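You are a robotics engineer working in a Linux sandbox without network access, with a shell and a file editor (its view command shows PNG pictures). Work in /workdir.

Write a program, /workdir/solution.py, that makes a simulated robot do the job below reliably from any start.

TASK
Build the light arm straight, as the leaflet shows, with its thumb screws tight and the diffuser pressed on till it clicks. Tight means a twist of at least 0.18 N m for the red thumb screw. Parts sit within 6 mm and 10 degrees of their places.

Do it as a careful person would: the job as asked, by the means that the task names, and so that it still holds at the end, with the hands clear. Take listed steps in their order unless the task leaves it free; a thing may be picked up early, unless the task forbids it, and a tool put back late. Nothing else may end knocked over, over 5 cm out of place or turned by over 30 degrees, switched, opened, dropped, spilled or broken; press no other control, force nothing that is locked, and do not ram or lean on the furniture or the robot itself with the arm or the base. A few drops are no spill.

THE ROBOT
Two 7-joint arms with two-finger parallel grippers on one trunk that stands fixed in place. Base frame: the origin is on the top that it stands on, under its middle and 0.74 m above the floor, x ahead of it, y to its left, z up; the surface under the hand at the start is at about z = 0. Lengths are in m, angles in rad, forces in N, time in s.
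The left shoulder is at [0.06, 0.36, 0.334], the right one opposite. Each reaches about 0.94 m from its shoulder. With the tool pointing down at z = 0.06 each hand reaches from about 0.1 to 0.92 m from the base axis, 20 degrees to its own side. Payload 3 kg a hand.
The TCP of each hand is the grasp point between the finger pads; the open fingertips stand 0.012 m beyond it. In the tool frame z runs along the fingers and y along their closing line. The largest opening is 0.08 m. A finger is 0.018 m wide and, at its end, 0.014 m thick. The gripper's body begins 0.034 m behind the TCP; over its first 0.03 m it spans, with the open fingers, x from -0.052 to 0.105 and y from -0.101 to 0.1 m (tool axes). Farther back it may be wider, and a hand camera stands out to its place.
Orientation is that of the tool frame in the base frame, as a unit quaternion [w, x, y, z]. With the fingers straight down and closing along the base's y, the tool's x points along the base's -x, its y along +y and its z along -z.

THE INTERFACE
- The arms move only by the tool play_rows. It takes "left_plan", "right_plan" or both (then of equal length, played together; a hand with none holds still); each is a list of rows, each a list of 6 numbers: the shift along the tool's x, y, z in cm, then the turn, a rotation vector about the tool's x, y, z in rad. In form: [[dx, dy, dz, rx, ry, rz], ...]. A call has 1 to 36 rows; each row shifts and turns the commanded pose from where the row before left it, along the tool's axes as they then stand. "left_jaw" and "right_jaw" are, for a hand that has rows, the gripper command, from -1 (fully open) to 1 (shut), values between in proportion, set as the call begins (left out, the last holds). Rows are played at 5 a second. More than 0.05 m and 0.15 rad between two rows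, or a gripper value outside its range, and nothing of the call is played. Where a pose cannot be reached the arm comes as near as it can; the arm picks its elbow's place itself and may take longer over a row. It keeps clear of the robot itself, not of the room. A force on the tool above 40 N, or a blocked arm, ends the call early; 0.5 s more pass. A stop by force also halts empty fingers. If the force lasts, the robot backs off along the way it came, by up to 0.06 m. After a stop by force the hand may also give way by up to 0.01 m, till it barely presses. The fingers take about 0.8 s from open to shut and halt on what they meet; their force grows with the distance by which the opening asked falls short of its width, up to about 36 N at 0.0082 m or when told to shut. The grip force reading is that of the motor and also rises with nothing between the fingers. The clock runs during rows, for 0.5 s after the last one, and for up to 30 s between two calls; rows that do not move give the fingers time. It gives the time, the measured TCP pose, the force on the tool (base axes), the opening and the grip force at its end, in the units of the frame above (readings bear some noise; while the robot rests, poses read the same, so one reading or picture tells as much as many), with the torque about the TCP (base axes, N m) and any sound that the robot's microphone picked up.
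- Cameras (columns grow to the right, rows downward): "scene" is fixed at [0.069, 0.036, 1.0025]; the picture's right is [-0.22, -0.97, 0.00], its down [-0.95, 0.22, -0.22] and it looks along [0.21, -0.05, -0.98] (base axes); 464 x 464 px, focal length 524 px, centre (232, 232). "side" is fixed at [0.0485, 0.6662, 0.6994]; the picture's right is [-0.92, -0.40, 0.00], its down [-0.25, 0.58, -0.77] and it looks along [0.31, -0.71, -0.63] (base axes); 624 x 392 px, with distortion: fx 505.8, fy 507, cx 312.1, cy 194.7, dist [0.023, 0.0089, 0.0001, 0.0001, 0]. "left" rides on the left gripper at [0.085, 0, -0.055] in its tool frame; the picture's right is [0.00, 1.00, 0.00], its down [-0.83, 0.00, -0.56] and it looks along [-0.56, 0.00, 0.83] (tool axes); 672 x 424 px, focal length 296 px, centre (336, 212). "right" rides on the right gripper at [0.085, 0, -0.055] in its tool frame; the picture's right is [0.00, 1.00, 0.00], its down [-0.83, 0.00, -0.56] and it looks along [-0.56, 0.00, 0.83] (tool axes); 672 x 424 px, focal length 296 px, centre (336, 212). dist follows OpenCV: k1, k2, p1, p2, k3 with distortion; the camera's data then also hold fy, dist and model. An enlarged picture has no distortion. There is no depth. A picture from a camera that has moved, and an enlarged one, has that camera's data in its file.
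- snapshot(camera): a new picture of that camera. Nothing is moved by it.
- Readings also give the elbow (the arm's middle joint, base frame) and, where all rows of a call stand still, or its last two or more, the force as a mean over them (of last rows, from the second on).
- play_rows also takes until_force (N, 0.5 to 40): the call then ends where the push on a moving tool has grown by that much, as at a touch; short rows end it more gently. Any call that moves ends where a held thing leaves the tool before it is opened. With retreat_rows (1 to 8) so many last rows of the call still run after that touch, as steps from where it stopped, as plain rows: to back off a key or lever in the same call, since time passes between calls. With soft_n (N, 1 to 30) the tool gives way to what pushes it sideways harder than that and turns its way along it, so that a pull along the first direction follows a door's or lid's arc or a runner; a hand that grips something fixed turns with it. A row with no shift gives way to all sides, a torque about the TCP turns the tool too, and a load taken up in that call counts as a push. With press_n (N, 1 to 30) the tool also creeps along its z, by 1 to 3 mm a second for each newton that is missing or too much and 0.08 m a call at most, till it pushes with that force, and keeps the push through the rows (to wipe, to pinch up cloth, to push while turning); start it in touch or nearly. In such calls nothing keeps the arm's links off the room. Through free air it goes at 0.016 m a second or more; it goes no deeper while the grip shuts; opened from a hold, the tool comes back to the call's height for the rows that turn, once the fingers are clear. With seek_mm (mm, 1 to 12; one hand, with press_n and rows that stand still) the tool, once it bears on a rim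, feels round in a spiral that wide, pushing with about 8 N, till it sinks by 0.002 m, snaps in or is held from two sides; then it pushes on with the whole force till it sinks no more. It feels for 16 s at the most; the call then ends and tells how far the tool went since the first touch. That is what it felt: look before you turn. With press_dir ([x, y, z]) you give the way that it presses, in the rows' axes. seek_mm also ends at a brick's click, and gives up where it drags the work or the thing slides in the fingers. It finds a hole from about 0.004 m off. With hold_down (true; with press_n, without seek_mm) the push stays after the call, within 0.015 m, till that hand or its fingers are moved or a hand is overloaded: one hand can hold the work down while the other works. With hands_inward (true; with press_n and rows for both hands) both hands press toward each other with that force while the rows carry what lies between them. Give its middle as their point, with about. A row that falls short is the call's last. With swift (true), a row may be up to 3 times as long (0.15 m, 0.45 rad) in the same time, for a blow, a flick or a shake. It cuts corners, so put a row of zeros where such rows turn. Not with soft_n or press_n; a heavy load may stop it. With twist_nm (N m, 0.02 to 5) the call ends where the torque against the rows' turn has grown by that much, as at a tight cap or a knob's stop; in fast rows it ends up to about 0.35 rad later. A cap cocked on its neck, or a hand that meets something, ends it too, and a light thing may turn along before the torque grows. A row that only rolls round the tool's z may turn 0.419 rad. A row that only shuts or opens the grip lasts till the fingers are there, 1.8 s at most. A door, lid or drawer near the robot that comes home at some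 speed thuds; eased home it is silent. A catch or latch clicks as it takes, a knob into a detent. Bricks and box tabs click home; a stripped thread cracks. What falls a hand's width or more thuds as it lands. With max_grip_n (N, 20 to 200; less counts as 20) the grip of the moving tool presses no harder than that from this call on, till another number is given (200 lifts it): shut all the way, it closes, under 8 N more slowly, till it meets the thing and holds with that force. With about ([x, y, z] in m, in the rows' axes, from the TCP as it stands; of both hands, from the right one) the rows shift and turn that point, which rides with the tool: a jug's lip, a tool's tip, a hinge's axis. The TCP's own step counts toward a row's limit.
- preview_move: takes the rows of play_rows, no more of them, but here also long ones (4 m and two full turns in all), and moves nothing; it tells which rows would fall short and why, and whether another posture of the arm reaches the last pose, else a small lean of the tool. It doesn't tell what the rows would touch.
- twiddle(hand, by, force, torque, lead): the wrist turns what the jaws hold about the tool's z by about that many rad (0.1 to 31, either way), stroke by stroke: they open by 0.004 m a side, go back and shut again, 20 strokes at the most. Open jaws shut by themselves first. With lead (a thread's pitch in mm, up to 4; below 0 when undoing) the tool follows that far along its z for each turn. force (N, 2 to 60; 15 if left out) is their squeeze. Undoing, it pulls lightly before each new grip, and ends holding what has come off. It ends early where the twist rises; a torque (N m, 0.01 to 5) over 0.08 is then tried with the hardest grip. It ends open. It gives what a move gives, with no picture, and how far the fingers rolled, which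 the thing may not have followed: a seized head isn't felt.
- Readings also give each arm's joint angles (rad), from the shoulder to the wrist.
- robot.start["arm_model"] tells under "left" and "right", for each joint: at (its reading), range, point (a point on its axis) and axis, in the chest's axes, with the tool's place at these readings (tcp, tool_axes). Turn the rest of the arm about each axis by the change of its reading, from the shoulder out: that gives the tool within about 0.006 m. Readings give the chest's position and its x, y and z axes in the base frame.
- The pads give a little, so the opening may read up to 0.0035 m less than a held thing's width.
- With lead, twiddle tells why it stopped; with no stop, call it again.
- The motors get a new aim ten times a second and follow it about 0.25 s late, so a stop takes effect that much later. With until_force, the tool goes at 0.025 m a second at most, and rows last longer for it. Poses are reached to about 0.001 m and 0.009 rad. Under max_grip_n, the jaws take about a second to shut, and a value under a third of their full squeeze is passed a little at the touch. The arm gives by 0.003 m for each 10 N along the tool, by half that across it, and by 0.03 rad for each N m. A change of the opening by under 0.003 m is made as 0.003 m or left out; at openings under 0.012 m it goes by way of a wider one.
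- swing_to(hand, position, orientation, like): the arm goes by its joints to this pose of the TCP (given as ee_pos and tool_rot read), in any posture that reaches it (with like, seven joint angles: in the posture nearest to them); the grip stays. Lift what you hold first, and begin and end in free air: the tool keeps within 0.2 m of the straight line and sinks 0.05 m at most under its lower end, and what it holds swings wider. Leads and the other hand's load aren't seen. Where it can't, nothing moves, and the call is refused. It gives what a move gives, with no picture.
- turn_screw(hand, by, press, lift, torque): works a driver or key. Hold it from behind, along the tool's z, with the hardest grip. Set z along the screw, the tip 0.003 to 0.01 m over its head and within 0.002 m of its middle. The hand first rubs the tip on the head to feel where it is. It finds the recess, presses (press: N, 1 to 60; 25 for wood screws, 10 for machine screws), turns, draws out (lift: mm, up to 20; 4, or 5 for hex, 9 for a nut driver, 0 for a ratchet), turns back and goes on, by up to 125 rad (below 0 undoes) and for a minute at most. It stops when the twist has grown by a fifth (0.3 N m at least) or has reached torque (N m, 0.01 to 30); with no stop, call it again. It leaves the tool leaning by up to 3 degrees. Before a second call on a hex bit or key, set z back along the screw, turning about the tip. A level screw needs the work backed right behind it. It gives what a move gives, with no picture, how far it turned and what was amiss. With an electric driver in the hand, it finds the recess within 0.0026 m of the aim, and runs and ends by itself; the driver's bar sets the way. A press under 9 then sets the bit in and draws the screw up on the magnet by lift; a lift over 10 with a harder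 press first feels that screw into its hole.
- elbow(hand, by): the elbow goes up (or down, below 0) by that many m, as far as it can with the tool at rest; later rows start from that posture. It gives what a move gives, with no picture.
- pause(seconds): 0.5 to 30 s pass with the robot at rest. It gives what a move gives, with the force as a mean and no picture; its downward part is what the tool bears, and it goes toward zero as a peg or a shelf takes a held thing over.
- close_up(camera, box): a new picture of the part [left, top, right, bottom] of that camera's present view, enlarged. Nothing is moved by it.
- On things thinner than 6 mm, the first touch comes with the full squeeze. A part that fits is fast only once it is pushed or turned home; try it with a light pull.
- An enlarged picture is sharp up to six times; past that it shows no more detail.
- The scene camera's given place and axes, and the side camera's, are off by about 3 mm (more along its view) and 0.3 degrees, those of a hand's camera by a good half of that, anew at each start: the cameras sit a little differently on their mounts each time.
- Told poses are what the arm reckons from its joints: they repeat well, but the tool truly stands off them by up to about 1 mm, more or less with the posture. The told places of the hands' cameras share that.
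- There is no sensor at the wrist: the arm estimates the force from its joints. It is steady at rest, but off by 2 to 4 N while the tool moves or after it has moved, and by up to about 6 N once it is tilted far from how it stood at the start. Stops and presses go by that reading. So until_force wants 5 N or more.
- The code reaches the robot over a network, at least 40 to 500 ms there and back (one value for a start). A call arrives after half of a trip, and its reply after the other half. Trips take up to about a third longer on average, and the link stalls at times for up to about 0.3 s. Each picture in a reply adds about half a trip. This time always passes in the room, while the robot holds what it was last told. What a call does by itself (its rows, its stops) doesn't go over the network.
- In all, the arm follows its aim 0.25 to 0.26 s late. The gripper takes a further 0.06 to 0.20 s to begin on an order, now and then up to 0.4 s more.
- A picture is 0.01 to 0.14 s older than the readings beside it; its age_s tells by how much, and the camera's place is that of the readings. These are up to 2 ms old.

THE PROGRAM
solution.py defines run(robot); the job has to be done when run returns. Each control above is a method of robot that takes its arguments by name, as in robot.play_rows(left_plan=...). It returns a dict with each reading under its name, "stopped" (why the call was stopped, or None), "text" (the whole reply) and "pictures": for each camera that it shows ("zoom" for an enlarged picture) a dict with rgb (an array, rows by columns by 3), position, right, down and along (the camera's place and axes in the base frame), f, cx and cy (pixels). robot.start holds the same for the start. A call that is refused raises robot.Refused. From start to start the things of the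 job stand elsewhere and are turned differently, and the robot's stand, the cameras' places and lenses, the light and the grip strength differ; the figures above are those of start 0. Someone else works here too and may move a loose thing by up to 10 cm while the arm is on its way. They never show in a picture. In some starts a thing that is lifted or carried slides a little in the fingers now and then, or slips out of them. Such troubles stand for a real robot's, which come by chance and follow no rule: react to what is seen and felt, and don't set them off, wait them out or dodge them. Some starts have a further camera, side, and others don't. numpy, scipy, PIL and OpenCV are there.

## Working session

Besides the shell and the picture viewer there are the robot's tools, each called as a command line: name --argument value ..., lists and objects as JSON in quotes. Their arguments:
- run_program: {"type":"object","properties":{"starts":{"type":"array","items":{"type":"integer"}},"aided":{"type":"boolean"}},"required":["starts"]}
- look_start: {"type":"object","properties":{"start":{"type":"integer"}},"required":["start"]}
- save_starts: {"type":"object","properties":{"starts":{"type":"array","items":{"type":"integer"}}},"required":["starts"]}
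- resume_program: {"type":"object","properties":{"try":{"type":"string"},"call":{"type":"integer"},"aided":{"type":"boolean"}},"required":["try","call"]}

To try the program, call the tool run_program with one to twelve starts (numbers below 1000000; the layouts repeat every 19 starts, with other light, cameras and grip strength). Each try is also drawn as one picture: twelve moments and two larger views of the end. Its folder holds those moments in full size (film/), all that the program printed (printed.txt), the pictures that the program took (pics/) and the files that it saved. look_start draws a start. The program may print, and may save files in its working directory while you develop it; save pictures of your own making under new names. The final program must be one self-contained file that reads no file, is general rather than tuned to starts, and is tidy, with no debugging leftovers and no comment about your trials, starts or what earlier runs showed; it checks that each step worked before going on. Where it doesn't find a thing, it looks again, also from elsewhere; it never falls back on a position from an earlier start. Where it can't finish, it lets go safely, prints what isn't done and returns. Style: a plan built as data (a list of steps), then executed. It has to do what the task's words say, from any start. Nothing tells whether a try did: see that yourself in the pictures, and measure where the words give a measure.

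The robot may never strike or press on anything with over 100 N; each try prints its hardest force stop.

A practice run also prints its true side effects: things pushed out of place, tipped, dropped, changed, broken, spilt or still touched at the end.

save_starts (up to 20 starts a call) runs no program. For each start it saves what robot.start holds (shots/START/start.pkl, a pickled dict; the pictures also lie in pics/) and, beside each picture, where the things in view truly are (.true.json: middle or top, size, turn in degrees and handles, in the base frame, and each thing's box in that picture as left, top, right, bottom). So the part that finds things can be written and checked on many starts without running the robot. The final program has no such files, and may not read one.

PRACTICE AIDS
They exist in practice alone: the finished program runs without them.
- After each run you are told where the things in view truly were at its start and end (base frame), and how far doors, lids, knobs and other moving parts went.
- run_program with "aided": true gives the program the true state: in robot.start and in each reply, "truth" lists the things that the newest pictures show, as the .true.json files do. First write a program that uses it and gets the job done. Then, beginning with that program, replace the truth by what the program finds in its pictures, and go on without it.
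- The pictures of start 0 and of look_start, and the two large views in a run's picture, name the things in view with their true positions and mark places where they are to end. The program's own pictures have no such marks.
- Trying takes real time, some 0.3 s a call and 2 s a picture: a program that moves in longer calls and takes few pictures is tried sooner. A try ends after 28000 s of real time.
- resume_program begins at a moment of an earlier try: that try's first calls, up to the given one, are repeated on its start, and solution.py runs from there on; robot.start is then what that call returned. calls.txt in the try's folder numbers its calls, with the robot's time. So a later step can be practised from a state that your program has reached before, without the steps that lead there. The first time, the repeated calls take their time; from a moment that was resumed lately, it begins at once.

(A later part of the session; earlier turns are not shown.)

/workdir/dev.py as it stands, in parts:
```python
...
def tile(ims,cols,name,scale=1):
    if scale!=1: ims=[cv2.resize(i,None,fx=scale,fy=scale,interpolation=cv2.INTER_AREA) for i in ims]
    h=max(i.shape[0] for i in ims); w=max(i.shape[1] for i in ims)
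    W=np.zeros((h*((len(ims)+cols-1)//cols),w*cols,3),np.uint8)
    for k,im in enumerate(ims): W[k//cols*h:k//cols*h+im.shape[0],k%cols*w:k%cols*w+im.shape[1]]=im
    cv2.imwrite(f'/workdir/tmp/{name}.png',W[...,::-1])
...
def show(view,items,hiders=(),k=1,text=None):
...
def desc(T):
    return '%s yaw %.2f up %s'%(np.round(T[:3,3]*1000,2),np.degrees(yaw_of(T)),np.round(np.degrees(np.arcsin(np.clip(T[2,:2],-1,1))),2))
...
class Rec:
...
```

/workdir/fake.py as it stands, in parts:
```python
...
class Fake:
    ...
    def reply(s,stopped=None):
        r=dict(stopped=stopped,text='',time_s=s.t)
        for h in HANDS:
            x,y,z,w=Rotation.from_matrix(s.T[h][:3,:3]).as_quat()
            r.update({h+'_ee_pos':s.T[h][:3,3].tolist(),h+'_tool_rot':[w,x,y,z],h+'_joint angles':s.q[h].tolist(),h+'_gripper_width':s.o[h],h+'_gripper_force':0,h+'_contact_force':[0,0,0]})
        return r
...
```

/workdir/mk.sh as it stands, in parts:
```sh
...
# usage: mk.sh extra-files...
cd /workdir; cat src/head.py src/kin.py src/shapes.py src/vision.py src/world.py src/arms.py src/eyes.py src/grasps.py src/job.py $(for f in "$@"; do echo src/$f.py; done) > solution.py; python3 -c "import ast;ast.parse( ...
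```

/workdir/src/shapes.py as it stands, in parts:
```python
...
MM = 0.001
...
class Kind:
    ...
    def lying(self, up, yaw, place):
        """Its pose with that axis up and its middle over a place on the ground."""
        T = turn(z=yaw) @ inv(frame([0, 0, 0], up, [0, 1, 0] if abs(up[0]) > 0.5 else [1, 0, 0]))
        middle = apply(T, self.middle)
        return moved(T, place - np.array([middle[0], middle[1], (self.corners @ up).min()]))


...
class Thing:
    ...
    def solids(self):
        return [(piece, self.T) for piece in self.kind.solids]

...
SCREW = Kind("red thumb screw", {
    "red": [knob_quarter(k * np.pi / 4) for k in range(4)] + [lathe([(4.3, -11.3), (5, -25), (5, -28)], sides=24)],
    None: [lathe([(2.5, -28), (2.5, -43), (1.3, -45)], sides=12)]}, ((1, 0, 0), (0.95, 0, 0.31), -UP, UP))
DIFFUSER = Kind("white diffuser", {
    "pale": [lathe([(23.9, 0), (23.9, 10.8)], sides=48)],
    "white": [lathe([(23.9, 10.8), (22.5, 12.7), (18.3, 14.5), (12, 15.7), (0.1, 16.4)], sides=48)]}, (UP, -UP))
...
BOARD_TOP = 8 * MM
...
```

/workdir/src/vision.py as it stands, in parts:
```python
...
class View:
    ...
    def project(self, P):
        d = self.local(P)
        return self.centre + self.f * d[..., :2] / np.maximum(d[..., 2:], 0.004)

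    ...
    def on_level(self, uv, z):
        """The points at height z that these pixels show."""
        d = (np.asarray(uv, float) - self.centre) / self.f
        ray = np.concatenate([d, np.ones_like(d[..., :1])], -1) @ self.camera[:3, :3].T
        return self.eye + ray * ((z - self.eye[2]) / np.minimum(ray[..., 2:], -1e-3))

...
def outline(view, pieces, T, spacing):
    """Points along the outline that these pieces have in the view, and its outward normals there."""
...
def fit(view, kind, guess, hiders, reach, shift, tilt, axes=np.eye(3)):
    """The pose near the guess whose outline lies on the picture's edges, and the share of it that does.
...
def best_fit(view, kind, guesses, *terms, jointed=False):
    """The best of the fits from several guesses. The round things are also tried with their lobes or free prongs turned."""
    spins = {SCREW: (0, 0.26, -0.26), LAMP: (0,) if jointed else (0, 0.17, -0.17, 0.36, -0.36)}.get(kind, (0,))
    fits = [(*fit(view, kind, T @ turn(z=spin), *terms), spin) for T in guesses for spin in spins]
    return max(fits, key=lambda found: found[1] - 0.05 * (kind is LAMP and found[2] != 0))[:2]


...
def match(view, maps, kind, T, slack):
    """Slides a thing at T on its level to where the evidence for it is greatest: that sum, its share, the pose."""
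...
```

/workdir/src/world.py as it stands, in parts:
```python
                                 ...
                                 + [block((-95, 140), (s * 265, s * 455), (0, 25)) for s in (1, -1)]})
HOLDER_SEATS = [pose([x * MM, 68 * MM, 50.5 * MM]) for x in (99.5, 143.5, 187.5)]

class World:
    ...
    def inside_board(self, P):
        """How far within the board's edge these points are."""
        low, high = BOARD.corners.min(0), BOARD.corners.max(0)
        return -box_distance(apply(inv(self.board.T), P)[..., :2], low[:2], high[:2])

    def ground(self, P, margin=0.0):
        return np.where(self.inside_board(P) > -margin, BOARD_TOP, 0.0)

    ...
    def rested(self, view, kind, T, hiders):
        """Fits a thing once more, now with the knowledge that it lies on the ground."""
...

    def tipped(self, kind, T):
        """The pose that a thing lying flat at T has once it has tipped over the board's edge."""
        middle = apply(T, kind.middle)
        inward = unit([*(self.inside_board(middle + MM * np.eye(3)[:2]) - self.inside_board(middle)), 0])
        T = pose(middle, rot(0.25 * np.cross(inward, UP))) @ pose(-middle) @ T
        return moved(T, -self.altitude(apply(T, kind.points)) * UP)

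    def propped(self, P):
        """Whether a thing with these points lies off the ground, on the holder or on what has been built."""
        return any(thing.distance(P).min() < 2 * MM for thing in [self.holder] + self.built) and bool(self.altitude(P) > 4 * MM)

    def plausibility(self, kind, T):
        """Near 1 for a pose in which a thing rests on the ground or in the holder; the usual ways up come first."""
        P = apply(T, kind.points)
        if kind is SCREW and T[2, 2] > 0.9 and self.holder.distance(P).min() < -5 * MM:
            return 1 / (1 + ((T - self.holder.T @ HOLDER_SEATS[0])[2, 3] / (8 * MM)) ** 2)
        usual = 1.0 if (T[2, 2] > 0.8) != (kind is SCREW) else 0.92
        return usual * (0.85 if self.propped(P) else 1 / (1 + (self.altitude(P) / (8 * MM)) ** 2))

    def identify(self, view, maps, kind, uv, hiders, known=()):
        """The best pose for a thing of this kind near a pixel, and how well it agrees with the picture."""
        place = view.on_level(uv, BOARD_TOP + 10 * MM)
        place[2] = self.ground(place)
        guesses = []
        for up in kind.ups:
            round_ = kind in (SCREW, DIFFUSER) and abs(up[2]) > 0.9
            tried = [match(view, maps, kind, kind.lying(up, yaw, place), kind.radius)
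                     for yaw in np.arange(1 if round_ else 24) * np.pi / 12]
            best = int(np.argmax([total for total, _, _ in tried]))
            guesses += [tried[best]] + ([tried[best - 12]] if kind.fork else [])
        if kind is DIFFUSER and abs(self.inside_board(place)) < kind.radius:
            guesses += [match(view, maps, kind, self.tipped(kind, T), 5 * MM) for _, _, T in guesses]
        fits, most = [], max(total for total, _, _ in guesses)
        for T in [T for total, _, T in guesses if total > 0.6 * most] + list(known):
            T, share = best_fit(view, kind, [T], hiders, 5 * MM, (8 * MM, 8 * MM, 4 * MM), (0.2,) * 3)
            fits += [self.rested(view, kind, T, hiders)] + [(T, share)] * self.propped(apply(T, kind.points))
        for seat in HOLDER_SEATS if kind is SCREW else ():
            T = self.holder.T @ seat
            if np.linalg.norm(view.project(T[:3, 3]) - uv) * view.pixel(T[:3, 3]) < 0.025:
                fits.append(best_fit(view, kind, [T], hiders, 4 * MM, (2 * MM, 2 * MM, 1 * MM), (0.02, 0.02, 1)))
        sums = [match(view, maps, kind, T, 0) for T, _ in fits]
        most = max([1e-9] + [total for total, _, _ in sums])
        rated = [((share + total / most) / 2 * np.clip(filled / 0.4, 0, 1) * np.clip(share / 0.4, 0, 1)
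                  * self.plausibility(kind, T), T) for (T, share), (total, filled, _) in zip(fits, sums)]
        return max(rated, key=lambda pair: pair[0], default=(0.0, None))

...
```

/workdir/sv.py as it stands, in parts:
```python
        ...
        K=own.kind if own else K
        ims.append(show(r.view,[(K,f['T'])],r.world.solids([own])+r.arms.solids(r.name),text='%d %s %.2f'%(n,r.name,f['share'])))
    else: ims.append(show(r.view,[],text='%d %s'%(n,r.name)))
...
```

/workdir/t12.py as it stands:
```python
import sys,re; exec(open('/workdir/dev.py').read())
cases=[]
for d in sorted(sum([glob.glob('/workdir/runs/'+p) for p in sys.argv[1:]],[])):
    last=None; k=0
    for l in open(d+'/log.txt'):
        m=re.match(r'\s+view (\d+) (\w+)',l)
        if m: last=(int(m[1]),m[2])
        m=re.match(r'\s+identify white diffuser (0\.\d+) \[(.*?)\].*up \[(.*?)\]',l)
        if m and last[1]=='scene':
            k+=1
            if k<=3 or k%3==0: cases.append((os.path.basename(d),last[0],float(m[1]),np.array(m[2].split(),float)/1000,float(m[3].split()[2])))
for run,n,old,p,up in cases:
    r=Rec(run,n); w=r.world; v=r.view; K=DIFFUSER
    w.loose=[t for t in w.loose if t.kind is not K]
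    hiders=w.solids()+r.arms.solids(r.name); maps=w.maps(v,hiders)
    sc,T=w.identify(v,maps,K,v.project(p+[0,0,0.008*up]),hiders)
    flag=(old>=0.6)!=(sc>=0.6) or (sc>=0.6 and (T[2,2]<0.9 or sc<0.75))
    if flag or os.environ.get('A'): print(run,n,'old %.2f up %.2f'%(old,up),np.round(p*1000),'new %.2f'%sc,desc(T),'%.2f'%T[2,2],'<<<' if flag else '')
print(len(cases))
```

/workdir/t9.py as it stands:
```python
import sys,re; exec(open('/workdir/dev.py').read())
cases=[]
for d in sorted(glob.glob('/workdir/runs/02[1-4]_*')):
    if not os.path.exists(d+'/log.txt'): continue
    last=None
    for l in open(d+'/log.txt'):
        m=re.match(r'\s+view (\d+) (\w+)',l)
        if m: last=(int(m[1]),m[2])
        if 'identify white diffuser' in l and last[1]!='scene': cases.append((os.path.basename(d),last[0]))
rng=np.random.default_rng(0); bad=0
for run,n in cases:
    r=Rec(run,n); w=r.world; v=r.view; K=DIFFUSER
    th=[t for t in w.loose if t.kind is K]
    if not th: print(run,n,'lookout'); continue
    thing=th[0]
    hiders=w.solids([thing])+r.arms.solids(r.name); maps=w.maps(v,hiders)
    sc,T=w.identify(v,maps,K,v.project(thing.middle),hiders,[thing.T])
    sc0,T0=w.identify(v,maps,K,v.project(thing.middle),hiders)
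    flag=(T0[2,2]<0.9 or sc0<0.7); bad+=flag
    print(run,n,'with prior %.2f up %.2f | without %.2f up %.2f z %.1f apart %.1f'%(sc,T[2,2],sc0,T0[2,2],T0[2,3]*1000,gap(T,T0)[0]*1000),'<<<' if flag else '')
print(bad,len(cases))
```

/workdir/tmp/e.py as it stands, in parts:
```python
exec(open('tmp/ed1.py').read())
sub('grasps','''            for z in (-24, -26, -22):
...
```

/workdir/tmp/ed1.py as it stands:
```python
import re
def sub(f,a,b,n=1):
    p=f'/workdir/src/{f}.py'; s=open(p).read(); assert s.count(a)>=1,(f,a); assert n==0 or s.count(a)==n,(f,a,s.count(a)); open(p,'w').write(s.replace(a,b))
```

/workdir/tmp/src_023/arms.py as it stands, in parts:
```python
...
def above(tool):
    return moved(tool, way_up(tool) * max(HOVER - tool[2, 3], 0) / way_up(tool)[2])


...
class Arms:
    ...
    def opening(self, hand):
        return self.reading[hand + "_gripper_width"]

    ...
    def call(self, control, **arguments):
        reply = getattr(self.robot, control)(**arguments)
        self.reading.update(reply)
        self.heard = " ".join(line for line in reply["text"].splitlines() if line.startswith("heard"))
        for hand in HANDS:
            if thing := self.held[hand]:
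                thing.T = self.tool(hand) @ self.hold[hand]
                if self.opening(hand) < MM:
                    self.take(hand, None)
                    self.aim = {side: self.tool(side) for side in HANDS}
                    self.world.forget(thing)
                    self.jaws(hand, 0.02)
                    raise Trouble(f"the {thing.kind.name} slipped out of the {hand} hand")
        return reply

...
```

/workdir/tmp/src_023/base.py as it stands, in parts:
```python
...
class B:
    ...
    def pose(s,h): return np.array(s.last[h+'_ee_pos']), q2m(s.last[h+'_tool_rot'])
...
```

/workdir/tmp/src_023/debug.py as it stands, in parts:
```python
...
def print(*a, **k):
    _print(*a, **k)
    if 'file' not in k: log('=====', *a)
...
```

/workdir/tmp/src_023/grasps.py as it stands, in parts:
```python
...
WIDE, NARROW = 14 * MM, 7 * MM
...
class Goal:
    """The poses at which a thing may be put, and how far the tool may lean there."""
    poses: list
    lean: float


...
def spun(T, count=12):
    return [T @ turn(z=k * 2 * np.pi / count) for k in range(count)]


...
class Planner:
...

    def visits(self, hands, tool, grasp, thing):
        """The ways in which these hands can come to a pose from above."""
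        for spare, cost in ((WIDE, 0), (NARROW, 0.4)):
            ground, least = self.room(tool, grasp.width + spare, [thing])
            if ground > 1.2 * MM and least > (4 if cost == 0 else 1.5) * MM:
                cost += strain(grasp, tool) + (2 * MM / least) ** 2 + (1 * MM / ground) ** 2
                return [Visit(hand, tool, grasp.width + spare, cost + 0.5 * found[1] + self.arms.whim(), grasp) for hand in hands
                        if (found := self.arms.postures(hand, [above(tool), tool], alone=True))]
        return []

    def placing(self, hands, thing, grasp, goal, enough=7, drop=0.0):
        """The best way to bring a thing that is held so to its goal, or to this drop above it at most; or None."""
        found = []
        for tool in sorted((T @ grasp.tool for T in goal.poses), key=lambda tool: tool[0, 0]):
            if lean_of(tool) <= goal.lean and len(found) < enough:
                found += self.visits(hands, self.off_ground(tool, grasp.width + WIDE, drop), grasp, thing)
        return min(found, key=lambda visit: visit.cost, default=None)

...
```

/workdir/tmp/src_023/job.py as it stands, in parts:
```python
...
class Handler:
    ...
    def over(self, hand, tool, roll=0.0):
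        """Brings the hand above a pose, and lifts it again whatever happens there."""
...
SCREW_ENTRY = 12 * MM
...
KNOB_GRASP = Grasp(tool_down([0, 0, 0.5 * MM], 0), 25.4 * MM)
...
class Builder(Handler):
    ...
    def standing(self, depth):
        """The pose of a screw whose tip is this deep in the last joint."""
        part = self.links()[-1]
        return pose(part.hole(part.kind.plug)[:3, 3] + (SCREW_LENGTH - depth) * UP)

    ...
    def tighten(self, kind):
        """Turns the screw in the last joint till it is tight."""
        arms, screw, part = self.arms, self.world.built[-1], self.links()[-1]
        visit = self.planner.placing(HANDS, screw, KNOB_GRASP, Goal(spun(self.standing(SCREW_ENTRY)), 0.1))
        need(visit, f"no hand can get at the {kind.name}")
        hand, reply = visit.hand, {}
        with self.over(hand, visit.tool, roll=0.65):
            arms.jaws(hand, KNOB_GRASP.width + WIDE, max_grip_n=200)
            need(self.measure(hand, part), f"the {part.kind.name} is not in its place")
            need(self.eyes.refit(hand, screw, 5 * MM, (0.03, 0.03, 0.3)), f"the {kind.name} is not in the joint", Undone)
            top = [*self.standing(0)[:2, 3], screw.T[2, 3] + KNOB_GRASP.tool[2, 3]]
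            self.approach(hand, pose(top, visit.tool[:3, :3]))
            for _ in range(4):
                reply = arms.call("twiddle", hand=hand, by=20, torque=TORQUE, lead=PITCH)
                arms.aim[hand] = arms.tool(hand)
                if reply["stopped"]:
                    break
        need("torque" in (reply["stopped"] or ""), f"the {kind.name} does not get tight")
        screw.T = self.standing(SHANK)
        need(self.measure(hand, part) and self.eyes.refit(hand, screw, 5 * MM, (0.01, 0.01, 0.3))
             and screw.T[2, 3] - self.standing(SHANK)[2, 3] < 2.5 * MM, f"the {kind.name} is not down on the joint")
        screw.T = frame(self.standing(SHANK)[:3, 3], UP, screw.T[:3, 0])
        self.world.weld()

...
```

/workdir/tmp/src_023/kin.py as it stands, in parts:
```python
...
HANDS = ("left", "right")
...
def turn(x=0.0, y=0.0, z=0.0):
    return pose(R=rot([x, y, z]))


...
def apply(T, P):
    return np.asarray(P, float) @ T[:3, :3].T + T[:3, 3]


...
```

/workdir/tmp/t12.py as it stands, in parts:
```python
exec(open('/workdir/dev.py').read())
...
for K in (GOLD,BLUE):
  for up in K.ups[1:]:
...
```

```bash
cd /workdir && cat > t8.py <<'EOF'
import sys; exec(open('/workdir/dev.py').read())
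ims=[]
for a in sys.argv[1:]:
    run,n=a.split(':'); n=int(n)
    r=Rec(run,n); w=r.world; v=r.view; K=DIFFUSER
    thing=[t for t in w.loose if t.kind is K][0]
    hiders=w.solids([thing])+r.arms.solids(r.name)
    maps=w.maps(v,hiders); uv=v.project(thing.middle)
    print(n,'prior',desc(thing.T),thing.T[2,2], 'inside board',w.inside_board(thing.middle))
    place = v.on_level(uv, BOARD_TOP + 10 * MM); place[2] = w.ground(place)
    G=[match(v,maps,K,K.lying(up,0,place),K.radius)[2] for up in K.ups]
    for name,T0 in zip(('up','down','tipped','known'),G+[match(v,maps,K,w.tipped(K,G[0]),5*MM)[2],thing.T]):
        T,share=best_fit(v,K,[T0],hiders,5*MM,(8*MM,8*MM,4*MM),(0.2,)*3)
        T2,s2=w.rested(v,K,T,hiders)
        print('  ',name,desc(T0),'\n       free',desc(T),round(share,2),'\n       rested',desc(T2),round(s2,2),np.round(match(v,maps,K,T2,0)[:2],5),round(w.plausibility(K,T2),2))
        ims.append(show(v,[(K,T2)],hiders,text='%d %s %.2f'%(n,name,s2)))
    ims.append(np.repeat(((maps['white']+1)*127).astype(np.uint8)[...,None],3,2))
tile(ims,5,'sv',0.55)
EOF
python3 t8.py 021_start42:117 023_start61:128
```

```text
117 prior [ 237.87 -333.85   10.16] yaw -2.23 up [ 8.1  12.33] 0.9667051979274932 inside board 0.005143711515381677
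   up [ 243.08 -331.85    8.  ] yaw 0.00 up [0. 0.] 
       free [ 246.22 -329.15   12.  ] yaw -0.51 up [-1.79  7.06] 0.47 
       rested [ 245.5  -329.62   11.02] yaw -0.42 up [-2.38  6.9 ] 0.45 [0.001  0.5477] 0.99
   down [ 244.62 -332.09   24.4 ] yaw 0.00 up [0. 0.] 
       free [ 239.76 -335.44   18.11] yaw -2.04 up [  6.11 -13.82] 0.76 
       rested [ 242.98 -333.21   24.6 ] yaw -5.10 up [  5.3  -18.51] 0.49 [0.0012 0.7496] 0.86
   tipped [ 244.65 -330.06   10.14] yaw 0.00 up [-0.02 14.32] 
       free [ 247.15 -328.54   13.2 ] yaw -1.89 up [-1.31  7.66] 0.47 
       rested [ 245.53 -329.62   11.04] yaw -2.95 up [-2.71  6.86] 0.46 [0.001 0.541] 0.99
   known [ 237.87 -333.85   10.16] yaw -2.23 up [ 8.1  12.33] 
       free [ 240.66 -332.96    6.57] yaw -0.90 up [ 7.35 14.52] 0.95 
       rested [ 241.1  -332.7     7.26] yaw -1.25 up [ 7.22 14.54] 0.94 [0.0012 0.7551] 0.83
128 prior [ 238.96 -333.59   10.62] yaw -6.26 up [ 8.45 13.62] 0.9607082029032884 inside board 0.00437797963380393
   up [ 245.22 -334.43    8.  ] yaw 0.00 up [0. 0.] 
       free [ 247.89 -332.19   11.34] yaw -1.31 up [-1.77  6.72] 0.47 
       rested [ 247.27 -332.59   10.48] yaw -0.44 up [-2.15  6.57] 0.46 [0.0011 0.6193] 0.99
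   down [ 247.32 -333.21   24.4 ] yaw 0.00 up [0. 0.] 
       free [ 241.54 -338.33   17.73] yaw -2.69 up [  6.26 -13.68] 0.76 
       rested [ 244.65 -336.2    23.95] yaw -5.15 up [  5.67 -18.22] 0.49 [0.0013 0.8038] 0.89
   tipped [ 245.72 -333.27    9.06] yaw -0.00 up [ 0.04 14.32] 
       free [ 248.55 -331.8    12.18] yaw 2.01 up [-1.02  7.3 ] 0.49 
       rested [ 247.39 -332.52   10.64] yaw 1.32 up [-1.87  6.7 ] 0.46 [0.0011 0.6161] 0.99
   known [ 238.96 -333.59   10.62] yaw -6.26 up [ 8.45 13.62] 
       free [ 242.56 -335.84    6.28] yaw -5.95 up [ 6.34 15.04] 0.94 
       rested [ 242.99 -335.58    6.96] yaw -5.34 up [ 6.46 14.94] 0.94 [0.0013 0.8104] 0.83
```

View /workdir/tmp/sv.png

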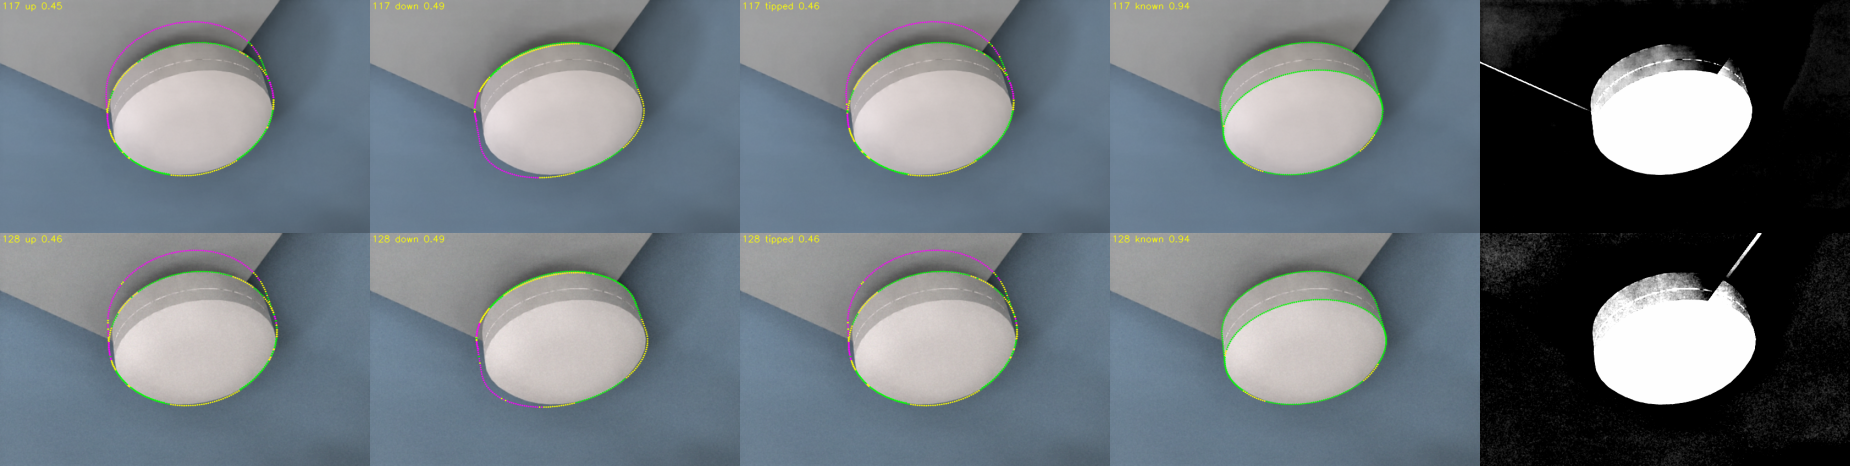

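```bash
cd /workdir && python3 - <<'EOF'
exec(open('tmp/ed1.py').read())
sub('world','''        if kind is DIFFUSER and abs(self.inside_board(place)) < kind.radius:
            guesses += [match(view, maps, kind, self.tipped(kind, T), 5 * MM) for _, _, T in guesses]
        fits, most = [], max(total for total, _, _ in guesses)
        for T in [T for total, _, T in guesses if total > 0.6 * most] + list(known):
            T, share = best_fit(view, kind, [T], hiders, 5 * MM, (8 * MM, 8 * MM, 4 * MM), (0.2,) * 3)
            fits += [self.rested(view, kind, T, hiders)] + [(T, share)] * self.propped(apply(T, kind.points))
''','''        most, terms = max(total for total, _, _ in guesses), (hiders, 5 * MM, (8 * MM, 8 * MM, 4 * MM), (0.2,) * 3)
        free = [best_fit(view, kind, [T], *terms) for T in [T for total, _, T in guesses if total > 0.6 * most] + list(known)]
        if kind is DIFFUSER:
            free += [fit(view, kind, T @ DIFFUSER_FLIP, *terms) for T, _ in free]
        fits = [self.rested(view, kind, T, hiders) for T, _ in free]
        fits += [(T, share) for T, share in free if self.propped(apply(T, kind.points))]
''')
s=open('src/world.py').read()
i=s.index('    def tipped('); j=s.index('    def propped(')
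open('src/world.py','w').write(s[:i]+s[j:])
sub('world','''HOLDER_SEATS =''','''DIFFUSER_FLIP = pose([0, 0, 10.8 * MM]) @ turn(x=np.pi)  # Turns it over within the same outline.
HOLDER_SEATS =''')
sub('world','''usual = 1.0 if (T[2, 2] > 0.8) != (kind is SCREW) else 0.92''','''usual = 1.0 if (T[2, 2] > 0.8) != (kind is SCREW) else 0.85 if kind is DIFFUSER else 0.92''')
EOF
OMP_NUM_THREADS=1 python3 t9.py | grep -v "0.9. up 1.00 | without 0.9. up 1.00"; (OMP_NUM_THREADS=1 python3 t12.py '021_*' '022_start[34]*' > tmp/a.txt 2>&1 & OMP_NUM_THREADS=1 python3 t12.py '022_start5*' '023_*' > tmp/b.txt 2>&1; wait); cat tmp/a.txt tmp/b.txt
```

```text
021_start42 117 with prior 0.81 up 0.96 | without 0.81 up 0.96 z 7.3 apart 0.0 
021_start47 99 with prior 0.95 up 0.97 | without 0.95 up 0.97 z 5.3 apart 0.0 
021_start51 82 with prior 0.93 up 0.95 | without 0.93 up 0.95 z 7.3 apart 0.1 
022_start39 119 with prior 0.88 up 1.00 | without 0.88 up 1.00 z 7.6 apart 0.0 
022_start44 56 with prior 0.94 up 0.97 | without 0.94 up 0.97 z 5.6 apart 0.0 
022_start46 98 with prior 0.95 up 0.96 | without 0.95 up 0.96 z 6.7 apart 0.0 
022_start52 111 with prior 0.94 up 0.98 | without 0.94 up 0.98 z 4.9 apart 0.0 
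022_start56 143 with prior 0.95 up 0.97 | without 0.95 up 0.97 z 5.3 apart 0.0 
023_start57 105 with prior 0.89 up 1.00 | without 0.90 up 1.00 z 7.5 apart 0.0 
023_start58 124 with prior 0.89 up 1.00 | without 0.88 up 1.00 z 7.8 apart 0.0 
023_start58 128 with prior 0.89 up 1.00 | without 0.89 up 1.00 z 7.8 apart 0.0 
023_start61 128 with prior 0.83 up 0.96 | without 0.83 up 0.96 z 7.0 apart 0.0 
023_start63 51 with prior 0.95 up 0.97 | without 0.95 up 0.97 z 5.8 apart 0.0 
023_start63 102 with prior 0.95 up 0.97 | without 0.95 up 0.97 z 5.7 apart 0.0 
023_start65 102 with prior 0.95 up 0.96 | without 0.95 up 0.96 z 6.5 apart 0.0 
023_start66 101 with prior 0.95 up 0.97 | without 0.95 up 0.97 z 5.5 apart 0.0 
0 43
021_start40 5 old 0.63 up 0.89 [ 264. -219.   18.] new 0.69 [ 262.37 -221.31   30.41] yaw 17.31 up [24.64  2.51] -0.91 <<<
021_start40 21 old 0.62 up 0.89 [ 264. -219.   18.] new 0.74 [ 266.97 -220.52   25.79] yaw -1.44 up [ 4.83 -0.82] -1.00 <<<
021_start40 67 old 0.62 up 0.90 [ 265. -220.   17.] new 0.77 [ 263.74 -218.99   19.53] yaw -6.72 up [-13.03  26.71] 0.86 <<<
021_start40 80 old 0.98 up 0.97 [ 340. -239.   13.] new 0.83 [ 342.   -239.53   26.19] yaw -0.98 up [-14.37  -3.14] -0.97 <<<
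021_start45 80 old 0.84 up -0.75 [ 321. -133.   32.] new 0.72 [ 311.71 -134.98   16.86] yaw 5.40 up [-22.6   -1.09] 0.92 <<<
021_start51 56 old 0.86 up 0.97 [ 381. -249.    8.] new 0.81 [ 381.88 -252.48   20.03] yaw -3.22 up [ -5.32 -21.52] -0.93 <<<
021_start51 117 old 0.87 up 0.97 [ 381. -250.    7.] new 0.84 [ 383.72 -247.27   14.51] yaw 2.18 up [24.93 11.36] 0.89 <<<
86
023_start65 5 old 0.58 up -0.80 [ 206. -266.   24.] new 0.74 [ 210.85 -264.8    28.34] yaw 1.81 up [-41.74  -1.16] -0.75 <<<
023_start65 53 old 0.60 up -0.80 [ 205. -266.   24.] new 0.75 [ 210.83 -265.94   26.21] yaw 0.34 up [-42.96  -0.64] -0.73 <<<
023_start67 5 old 0.81 up -0.74 [ 213. -230.   30.] new 0.84 [ 218.4  -221.08   24.78] yaw 5.65 up [ 6.32 11.74] -0.97 <<<
023_start67 5 old 0.82 up 0.74 [ 209. -223.   23.] new 0.82 [ 218.72 -224.11   27.47] yaw 8.02 up [ -4.63 -21.18] -0.93 <<<
023_start67 82 old 0.85 up -0.75 [ 209. -229.   29.] new 0.84 [ 214.51 -220.76   21.9 ] yaw -4.83 up [14.02  3.43] -0.97 <<<
120
```

```bash
cd /workdir && grep -A3 "stopped:.*left the tool" runs/02[0-3]_*/log.txt | grep -v "^--" | cut -c1-200 | head -120; cat runs/02[1-3]_*/printed.txt | grep -v "^Done" | sed 's/left\|right/X/g' | sort | uniq -c | sort -rn | head -50
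```

```text
runs/021_start43/log.txt:         stopped: stopped in row 6 (right hand): the held thing left the tool; the commanded pose is now the measured one
runs/021_start43/log.txt-   833.6 play_rows right {'right_plan': 1, 'right_jaw': 0.5} -> [269.3  78.7  83.1] F[-1.4, -0.6, -0.9] w 0.0201 gf 0  (1.2s)
runs/021_start43/log.txt-===== Trying to slide the lamp into the gold arm: the video lamp slipped out of the right hand
runs/021_start43/log.txt-SURVEY
runs/023_start57/log.txt:         stopped: stopped (right hand): the held thing left the tool; the commanded pose is now the measured one
runs/023_start57/log.txt:===== Trying to set the diffuser on the lamp: the right arm was stopped: stopped (right hand): the held thing left the tool; the commanded pose is now the measured one
runs/023_start57/log.txt-SURVEY
runs/023_start57/log.txt-  1258.4 play_rows right {'right_plan': 1, 'right_jaw': 0.5} -> [ 539.7 -379.9  349.7] F[-0.9, -0.9, 0.0] w 0.0199 gf 0  (1.6s)
runs/023_start57/log.txt-===== Trying to set the diffuser on the lamp: the white diffuser slipped out of the right hand
     12 Trying to slide the long blue arm into the grip: there is no free place for the short gold arm
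      5 Trying to slide the short gold arm into the blue one: the X hand did not get hold of the short gold arm
      5 Trying to slide the long blue arm into the grip: the long blue arm does not sit X in its joint
      3 Trying to take the hands clear: there is no free place for the short gold arm
      3 Trying to slide the short gold arm into the blue one: the short gold arm slipped out of the X hand
      2 Trying to stand the third thumb screw in its joint: the red thumb screw slipped out of the X hand
      2 Trying to stand the second thumb screw in its joint: the red thumb screw slipped out of the X hand
      2 Trying to stand the first thumb screw in its joint: the X hand met something
      2 Trying to slide the long blue arm into the grip: the long blue arm slipped out of the X hand
      2 Trying to slide the long blue arm into the grip: the X hand did not get hold of the long blue arm
      2 Trying to slide the long blue arm into the grip: the X arm finds no way there
      1 Trying to tighten the third thumb screw: the X arm finds no way there
      1 Trying to stand the third thumb screw in its joint: the red thumb screw sits badly in the X hand
      1 Trying to stand the first thumb screw in its joint: the red thumb screw slipped out of the X hand
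      1 Trying to stand the first thumb screw in its joint: the X hand did not get hold of the red thumb screw
      1 Trying to slide the short gold arm into the blue one: the short gold arm is no longer where it was
      1 Trying to slide the long blue arm into the grip: the red thumb screw slipped out of the X hand
      1 Trying to slide the long blue arm into the grip: the X hand did not get hold of the short gold arm
      1 Trying to slide the lamp into the gold arm: the video lamp slipped out of the X hand
      1 Trying to slide the lamp into the gold arm: the video lamp does not sit X in its joint
      1 Trying to slide the lamp into the gold arm: the X arm finds no way there
      1 Trying to set the diffuser on the lamp: the white diffuser slipped out of the X hand
      1 Trying to set the diffuser on the lamp: the X hand met something
      1 Trying to set the diffuser on the lamp: the X arm was stopped: stopped (X hand): the held thing X the tool; the commanded pose is now the measured one
      1 Not done: tighten the third thumb screw
      1 Not done: tighten the second thumb screw
      1 Not done: tighten the first thumb screw
      1 Not done: stand the third thumb screw in its joint
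      1 Not done: stand the second thumb screw in its joint
      1 Not done: stand the first thumb screw in its joint
      1 Not done: slide the short gold arm into the blue one
      1 Not done: slide the long blue arm into the grip
      1 Not done: slide the lamp into the gold arm
      1 Not done: set the diffuser on the lamp
      1 Not done: press the diffuser on till it clicks
```

```bash
cd /workdir && python3 - <<'EOF'
exec(open('tmp/ed1.py').read())
sub('arms','''                if self.opening(hand) < MM:
''','''                if self.opening(hand) < MM or f"({hand} hand): the held thing left" in (reply["stopped"] or ""):
''')
sub('grasps','''    """The poses at which a thing may be put, and how far the tool may lean there."""
    poses: list
    lean: float
''','''    """The poses at which a thing may be put, how far the tool may lean there, and how far it must be able to roll."""
    poses: list
    lean: float
    roll: float = 0.0
''')
sub('grasps','''    def visits(self, hands, tool, grasp, thing):''','''    def visits(self, hands, tool, grasp, thing, roll=0.0):''')
sub('grasps','''[above(tool), tool], alone=True))]''','''[above(tool), tool], alone=True, roll=roll))]''')
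sub('grasps','''grasp.width + WIDE, drop), grasp, thing)''','''grasp.width + WIDE, drop), grasp, thing, goal.roll)''')
sub('job','''        visit = self.planner.placing(HANDS, screw, KNOB_GRASP, Goal(spun(self.standing(SCREW_ENTRY)), 0.1))
''','''        goal = Goal(spun(self.standing(SCREW_ENTRY)), lean=0.1, roll=0.65)
        visit = self.planner.placing(HANDS, screw, KNOB_GRASP, goal)
''')
sub('job','''with self.over(hand, visit.tool, roll=0.65):''','''with self.over(hand, visit.tool, goal.roll):''')
EOF
grep -v "^Done" runs/02[1-3]_*/printed.txt | grep -v 022_start53 | cut -c6-190
```

```text
021_start41/printed.txt:Trying to slide the long blue arm into the grip: the long blue arm does not sit right in its joint
021_start41/printed.txt:Trying to slide the long blue arm into the grip: the long blue arm does not sit right in its joint
021_start41/printed.txt:Trying to slide the long blue arm into the grip: the long blue arm does not sit right in its joint
021_start41/printed.txt:Trying to slide the long blue arm into the grip: the long blue arm does not sit right in its joint
021_start41/printed.txt:Trying to slide the long blue arm into the grip: the long blue arm does not sit right in its joint
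021_start42/printed.txt:Trying to slide the long blue arm into the grip: the right hand did not get hold of the long blue arm
021_start43/printed.txt:Trying to slide the lamp into the gold arm: the video lamp slipped out of the right hand
021_start45/printed.txt:Trying to slide the lamp into the gold arm: the video lamp does not sit right in its joint
021_start45/printed.txt:Trying to stand the third thumb screw in its joint: the red thumb screw sits badly in the right hand
021_start45/printed.txt:Trying to stand the third thumb screw in its joint: the red thumb screw slipped out of the right hand
021_start48/printed.txt:Trying to slide the long blue arm into the grip: the red thumb screw slipped out of the right hand
021_start48/printed.txt:Trying to slide the long blue arm into the grip: the long blue arm slipped out of the right hand
021_start51/printed.txt:Trying to slide the long blue arm into the grip: the long blue arm slipped out of the right hand
022_start39/printed.txt:Trying to stand the first thumb screw in its joint: the left hand did not get hold of the red thumb screw
022_start39/printed.txt:Trying to stand the first thumb screw in its joint: the right hand met something
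022_start39/printed.txt:Trying to stand the first thumb screw in its joint: the left hand met something
022_start46/printed.txt:Trying to slide the long blue arm into the grip: the left hand did not get hold of the short gold arm
022_start49/printed.txt:Trying to slide the lamp into the gold arm: the left arm finds no way there
022_start50/printed.txt:Trying to slide the short gold arm into the blue one: the left hand did not get hold of the short gold arm
022_start50/printed.txt:Trying to slide the short gold arm into the blue one: the short gold arm slipped out of the left hand
022_start52/printed.txt:Trying to slide the short gold arm into the blue one: the left hand did not get hold of the short gold arm
022_start54/printed.txt:Trying to set the diffuser on the lamp: the left hand met something
022_start56/printed.txt:Trying to slide the long blue arm into the grip: the right arm finds no way there
022_start56/printed.txt:Trying to slide the long blue arm into the grip: the right arm finds no way there
022_start56/printed.txt:Trying to slide the short gold arm into the blue one: the left hand did not get hold of the short gold arm
022_start56/printed.txt:Trying to slide the short gold arm into the blue one: the short gold arm is no longer where it was
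023_start53/printed.txt:Trying to slide the short gold arm into the blue one: the right hand did not get hold of the short gold arm
023_start57/printed.txt:Trying to set the diffuser on the lamp: the right arm was stopped: stopped (right hand): the held thing left the tool; the commanded pose is now the measured one
023_start57/printed.txt:Trying to set the diffuser on the lamp: the white diffuser slipped out of the right hand
023_start58/printed.txt:Trying to slide the short gold arm into the blue one: the short gold arm slipped out of the left hand
023_start58/printed.txt:Trying to slide the short gold arm into the blue one: the short gold arm slipped out of the right hand
023_start58/printed.txt:Trying to stand the third thumb screw in its joint: the red thumb screw slipped out of the right hand
023_start61/printed.txt:Trying to slide the long blue arm into the grip: the left hand did not get hold of the long blue arm
023_start62/printed.txt:Trying to stand the first thumb screw in its joint: the red thumb screw slipped out of the left hand
023_start62/printed.txt:Trying to stand the second thumb screw in its joint: the red thumb screw slipped out of the right hand
023_start64/printed.txt:Trying to stand the second thumb screw in its joint: the red thumb screw slipped out of the left hand
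023_start64/printed.txt:Trying to tighten the third thumb screw: the left arm finds no way there
023_start67/printed.txt:Trying to slide the short gold arm into the blue one: the left hand did not get hold of the short gold arm
```

```bash
cd /workdir && for r in 023_start53 023_start61 023_start67 022_start52; do echo "## $r"; grep -v " pause " runs/$r/log.txt | grep -B12 -A14 "did not get hold" | grep -v "swing_to\|view" | cut -c1-200; done
```

```text
## 023_start53
INSPECTED [1.0s cpu]
PICKING short gold arm goal: right tool [269.  285.2  23.2] z [ 0. -0. -1.] y [-0.7  -0.71  0.  ] lean 0 open 29 cost 0.45 | grasp [ 0.   0.  14.8] z [ 0.  0. -1.] w 15.4 [0.8s cpu]
   418.9 play_rows right {'right_plan': 1, 'right_jaw': 0.2649999999999999} -> [269.5 285.  114.9] F[-0.7, -0.3, -0.1] w 0.0290 gf 0  (1.6s)
REFIT True short gold arm share 0.85 (1) [269.75 284.13   8.96] yaw 135.32 up [-0.019 -0.005  1.   ] moved [ 0.55 -0.97  0.51] 1.1deg [0.1s cpu]
   421.0 play_rows right {'right_plan': 1} -> [269.6 284.  114.9] F[-0.4, 0.5, 0.5] w 0.0290 gf 0  (1.0s)
   425.2 play_rows right {'right_plan': 4, 'until_force': 10} -> [270.1 284.2  24.2] F[-0.8, -0.4, 1.9] w 0.0290 gf 0  (5.5s)
   426.2 play_rows right {'right_plan': 2} -> [270.  284.2  24.1] F[-1.1, 0.2, 2.3] w 0.0290 gf 0  (1.2s)
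   427.2 play_rows right {'right_plan': 1, 'right_jaw': 1.0, 'max_grip_n': 200} -> [270.  284.2  24. ] F[-1.0, 0.2, 2.3] w 0.0000 gf 33  (1.0s)
   428.4 play_rows right {'right_plan': 1, 'right_jaw': 0.275} -> [270.  284.2  24. ] F[-1.0, 0.3, 2.3] w 0.0290 gf 0  (1.2s)
   430.6 play_rows right {'right_plan': 8} -> [269.6 284.  114.8] F[0.2, 0.6, 0.0] w 0.0290 gf 0  (2.1s)
===== Trying to slide the short gold arm into the blue one: the right hand did not get hold of the short gold arm
SURVEY
     identify red thumb screw 0.91 [284.08 174.12  20.59] yaw 46.67 up [0.966 0.258 0.01 ]
     identify red thumb screw 0.91 [ 417.83 -211.06   12.74] yaw -15.15 up [ 0.992  0.118 -0.033]
     identify short gold arm 0.89 [354.78 301.6    8.  ] yaw 161.47 up [-0.002 -0.003  1.   ]
     identify video lamp 0.00 None
     identify video lamp 0.89 [368.3  -57.4    7.98] yaw -0.66 up [ 0. -0.  1.]
     identify white diffuser 0.96 [262.31 101.09   7.94] yaw 4.31 up [ 0. -0.  1.]
SURVEYED thumb [268. 190.  20.]; thumb [ 418. -189.   13.]; gold [355. 302.  17.]; lamp [356. -57.  18.]; diffuser [262. 101.  16.] [1.6s cpu]
INSPECT short gold arm [354.78 301.6    8.  ] yaw 161.47 up [-0.002 -0.003  1.   ]
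## 023_start61
REFIT True long blue arm share 0.94 (1) [367.43 -71.93   7.47] yaw -90.29 up [-0.001 -0.     1.   ] moved [ 2.07 -0.04 -0.53] 0.2deg [0.1s cpu]
REFIT True hand grip share 0.83 (1) [366.37  -6.53   7.69] yaw -90.06 up [-0.  0.  1.] moved [ 1.48  0.09 -0.31] 0.1deg [0.1s cpu]
   117.0 play_rows left {'left_plan': 1} -> [367.4 -71.5 115.2] F[-0.4, -0.2, -1.2] w 0.0293 gf 0  (1.1s)
   121.1 play_rows left {'left_plan': 4, 'until_force': 10} -> [367.1 -71.5  28.9] F[0.8, -0.6, -1.6] w 0.0293 gf 0  (3.9s)
   122.2 play_rows left {'left_plan': 2} -> [367.1 -71.5  28.5] F[0.7, 0.3, -1.0] w 0.0293 gf 0  (1.0s)
   123.3 play_rows left {'left_plan': 2} -> [367.2 -71.8  28.8] F[0.2, 0.5, -2.0] w 0.0293 gf 0  (1.9s)
   124.4 play_rows left {'left_plan': 2} -> [367.5 -72.1  28.2] F[-0.4, 0.5, -0.9] w 0.0293 gf 0  (0.9s)
   125.7 play_rows left {'left_plan': 1, 'left_jaw': 1.0, 'max_grip_n': 200} -> [367.8 -72.2  28.6] F[0.5, -0.4, -0.5] w 0.0000 gf 18  (1.9s)
   127.0 play_rows left {'left_plan': 1, 'left_jaw': 0.26750000000000007} -> [367.8 -72.2  28.5] F[0.5, -0.4, -0.5] w 0.0290 gf 0  (1.0s)
   129.3 play_rows left {'left_plan': 8} -> [368.  -71.9 115.1] F[1.2, -0.9, -1.1] w 0.0290 gf 0  (2.2s)
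===== Trying to slide the long blue arm into the grip: the left hand did not get hold of the long blue arm
SURVEY
     identify red thumb screw 0.92 [ 475.92 -320.21   13.06] yaw -89.99 up [ 0.996 -0.085 -0.001]
     identify red thumb screw 0.94 [425.79 -53.51  21.04] yaw 38.23 up [ 0.99  -0.139  0.026]
     identify red thumb screw 0.97 [431.27  38.12  23.29] yaw 128.18 up [0.942 0.142 0.303]
     identify long blue arm 0.93 [ 359.39 -130.45    7.94] yaw -89.75 up [-0. -0.  1.]
     identify short gold arm 0.85 [268.6  -44.28   8.01] yaw 89.67 up [-0.001 -0.003  1.   ]
     identify video lamp 0.90 [ 325.62 -218.04    7.9 ] yaw 140.18 up [-0.  0.  1.]
     identify white diffuser 0.06 [436.12 -12.84   7.98] yaw 0.34 up [-0.001 -0.     1.   ]
     identify white diffuser 0.06 [436.08 -12.8    7.98] yaw 0.41 up [-0.001 -0.     1.   ]
     identify white diffuser 0.06 [436.12 -12.9    7.98] yaw -0.04 up [-0.001 -0.     1.   ]
     identify red thumb screw 0.94 [ 474.77 -319.97   14.17] yaw -105.31 up [ 0.99  -0.136  0.038]
## 023_start67
   448.8 play_rows left {'left_plan': 1, 'left_jaw': 0.2649999999999999} -> [366.2 -37.7 115.2] F[0.2, 0.3, -1.7] w 0.0298 gf 0  (0.9s)
REFIT True short gold arm share 0.91 (1) [366.14 -39.11   6.54] yaw -90.73 up [-0.003 -0.     1.   ] moved [ 0.07 -1.28 -1.46] 0.4deg [0.1s cpu]
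REFIT True long blue arm share 0.80 (1) [365.84  53.12   7.64] yaw -90.13 up [ 0. -0.  1.] moved [ 0.05 -0.57 -0.36] 0.2deg [0.1s cpu]
   452.3 play_rows left {'left_plan': 1} -> [366.1 -39.  115.2] F[0.0, 0.4, -1.0] w 0.0298 gf 0  (1.0s)
   456.4 play_rows left {'left_plan': 4, 'until_force': 10} -> [366.3 -39.1  29. ] F[-0.8, -0.2, 0.0] w 0.0298 gf 0  (5.2s)
   457.4 play_rows left {'left_plan': 2} -> [366.3 -38.9  28.8] F[-1.1, 0.1, -0.3] w 0.0298 gf 0  (1.6s)
   458.6 play_rows left {'left_plan': 1, 'left_jaw': 1.0, 'max_grip_n': 200} -> [366.3 -38.9  28.8] F[-1.0, 0.1, -0.4] w 0.0000 gf 27  (1.1s)
   459.9 play_rows left {'left_plan': 1, 'left_jaw': 0.255} -> [366.3 -38.9  28.8] F[-1.0, 0.1, -0.2] w 0.0300 gf 0  (1.1s)
   462.1 play_rows left {'left_plan': 8} -> [366.1 -38.9 115. ] F[0.6, -0.3, -1.9] w 0.0300 gf 0  (2.8s)
===== Trying to slide the short gold arm into the blue one: the left hand did not get hold of the short gold arm
SURVEY
     identify red thumb screw 0.94 [ 240.13 -106.67   25.82] yaw -120.97 up [ 0.835 -0.218  0.505]
     identify red thumb screw 0.94 [495.99  31.4    0.52] yaw 1.42 up [ 0.01   0.004 -1.   ]
     identify short gold arm 0.85 [275.47  -5.79   8.08] yaw 124.16 up [-0.003 -0.005  1.   ]
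     identify video lamp 0.98 [ 221.53 -222.86    9.17] yaw -5.47 up [ 0.304 -0.001  0.953]
     identify video lamp 0.98 [ 221.72 -222.97    8.31] yaw 73.73 up [ 0.059 -0.299  0.953]
     identify white diffuser 0.82 [ 212.21 -229.65   30.24] yaw 4.50 up [-0.347 -0.563 -0.75 ]
     identify white diffuser 0.82 [ 208.42 -222.85   22.32] yaw 10.45 up [-0.232  0.637  0.735]
     identify video lamp 0.01 [ 373.31 -217.82   12.95] yaw -10.94 up [ 0.158 -0.145  0.977]
     identify video lamp 0.90 [ 222.06 -223.07    7.15] yaw 57.45 up [ 0.151 -0.268  0.952]
     identify white diffuser 0.91 [ 380.38 -210.97    7.94] yaw -13.96 up [-0.002  0.001  1.   ]
## 022_start52
   422.2 play_rows left {'left_plan': 1, 'left_jaw': 0.2649999999999999} -> [363.6 -37.6 114.8] F[0.8, -0.6, -1.4] w 0.0291 gf 0  (1.0s)
REFIT True short gold arm share 0.91 (1) [365.45 -38.13   7.01] yaw -88.86 up [-0.002 -0.     1.   ] moved [ 1.88 -0.27 -0.99] 0.1deg [0.1s cpu]
REFIT True long blue arm share 0.83 (1) [364.1   53.44   7.77] yaw -89.73 up [ 0. -0.  1.] moved [ 1.51  0.2  -0.23] 0.2deg [0.1s cpu]
   425.4 play_rows left {'left_plan': 1} -> [365.4 -37.9 114.9] F[0.5, 0.2, -1.6] w 0.0291 gf 0  (0.8s)
   429.4 play_rows left {'left_plan': 4, 'until_force': 10} -> [365.4 -37.6  28.9] F[-0.3, -1.6, 0.7] w 0.0291 gf 0  (3.7s)
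   430.4 play_rows left {'left_plan': 2} -> [365.4 -37.6  29. ] F[0.7, -1.3, 0.8] w 0.0291 gf 0  (0.7s)
   431.3 play_rows left {'left_plan': 2} -> [365.7 -38.4  28.5] F[-0.3, -0.7, 0.0] w 0.0291 gf 0  (0.7s)
   432.5 play_rows left {'left_plan': 1, 'left_jaw': 1.0, 'max_grip_n': 200} -> [365.7 -38.3  28.5] F[-0.3, -0.8, 0.0] w 0.0000 gf 19  (0.8s)
   433.6 play_rows left {'left_plan': 1, 'left_jaw': 0.27249999999999996} -> [365.7 -38.3  28.4] F[-0.3, -0.8, 0.0] w 0.0291 gf 0  (0.9s)
   435.8 play_rows left {'left_plan': 8} -> [365.4 -38.  115. ] F[-0.2, 0.0, 0.7] w 0.0291 gf 0  (1.5s)
===== Trying to slide the short gold arm into the blue one: the left hand did not get hold of the short gold arm
SURVEY
     identify red thumb screw 0.94 [269.85  -0.6    9.03] yaw 1.43 up [ 0.114 -0.024 -0.993]
     identify short gold arm 0.90 [299.47 -44.49  10.08] yaw -48.01 up [-0.01   0.241  0.971]
     identify video lamp 0.19 [202.07 -58.17   1.88] yaw 119.55 up [ 0.012 -0.099  0.995]
     identify video lamp 0.20 [202.07 -58.27   1.87] yaw 119.35 up [ 0.    -0.095  0.996]
     identify white diffuser 0.98 [207.69 -56.74  10.6 ] yaw -3.04 up [-0.131  0.018  0.991]
     identify red thumb screw 0.98 [ 442.52 -284.16   16.17] yaw -30.23 up [ 0.937 -0.094  0.337]
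     identify video lamp 0.90 [ 302.97 -208.3     7.94] yaw -131.44 up [-0.  0.  1.]
SURVEYED thumb [267.  -1.  31.]; gold [298. -46.  19.]; diffuser [209. -57.  19.]; thumb [ 457. -300.    9.]; lamp [ 311. -199.   18.] [2.5s cpu]
INSPECT short gold arm [299.47 -44.49  10.08] yaw -48.01 up [-0.01   0.241  0.971]
```

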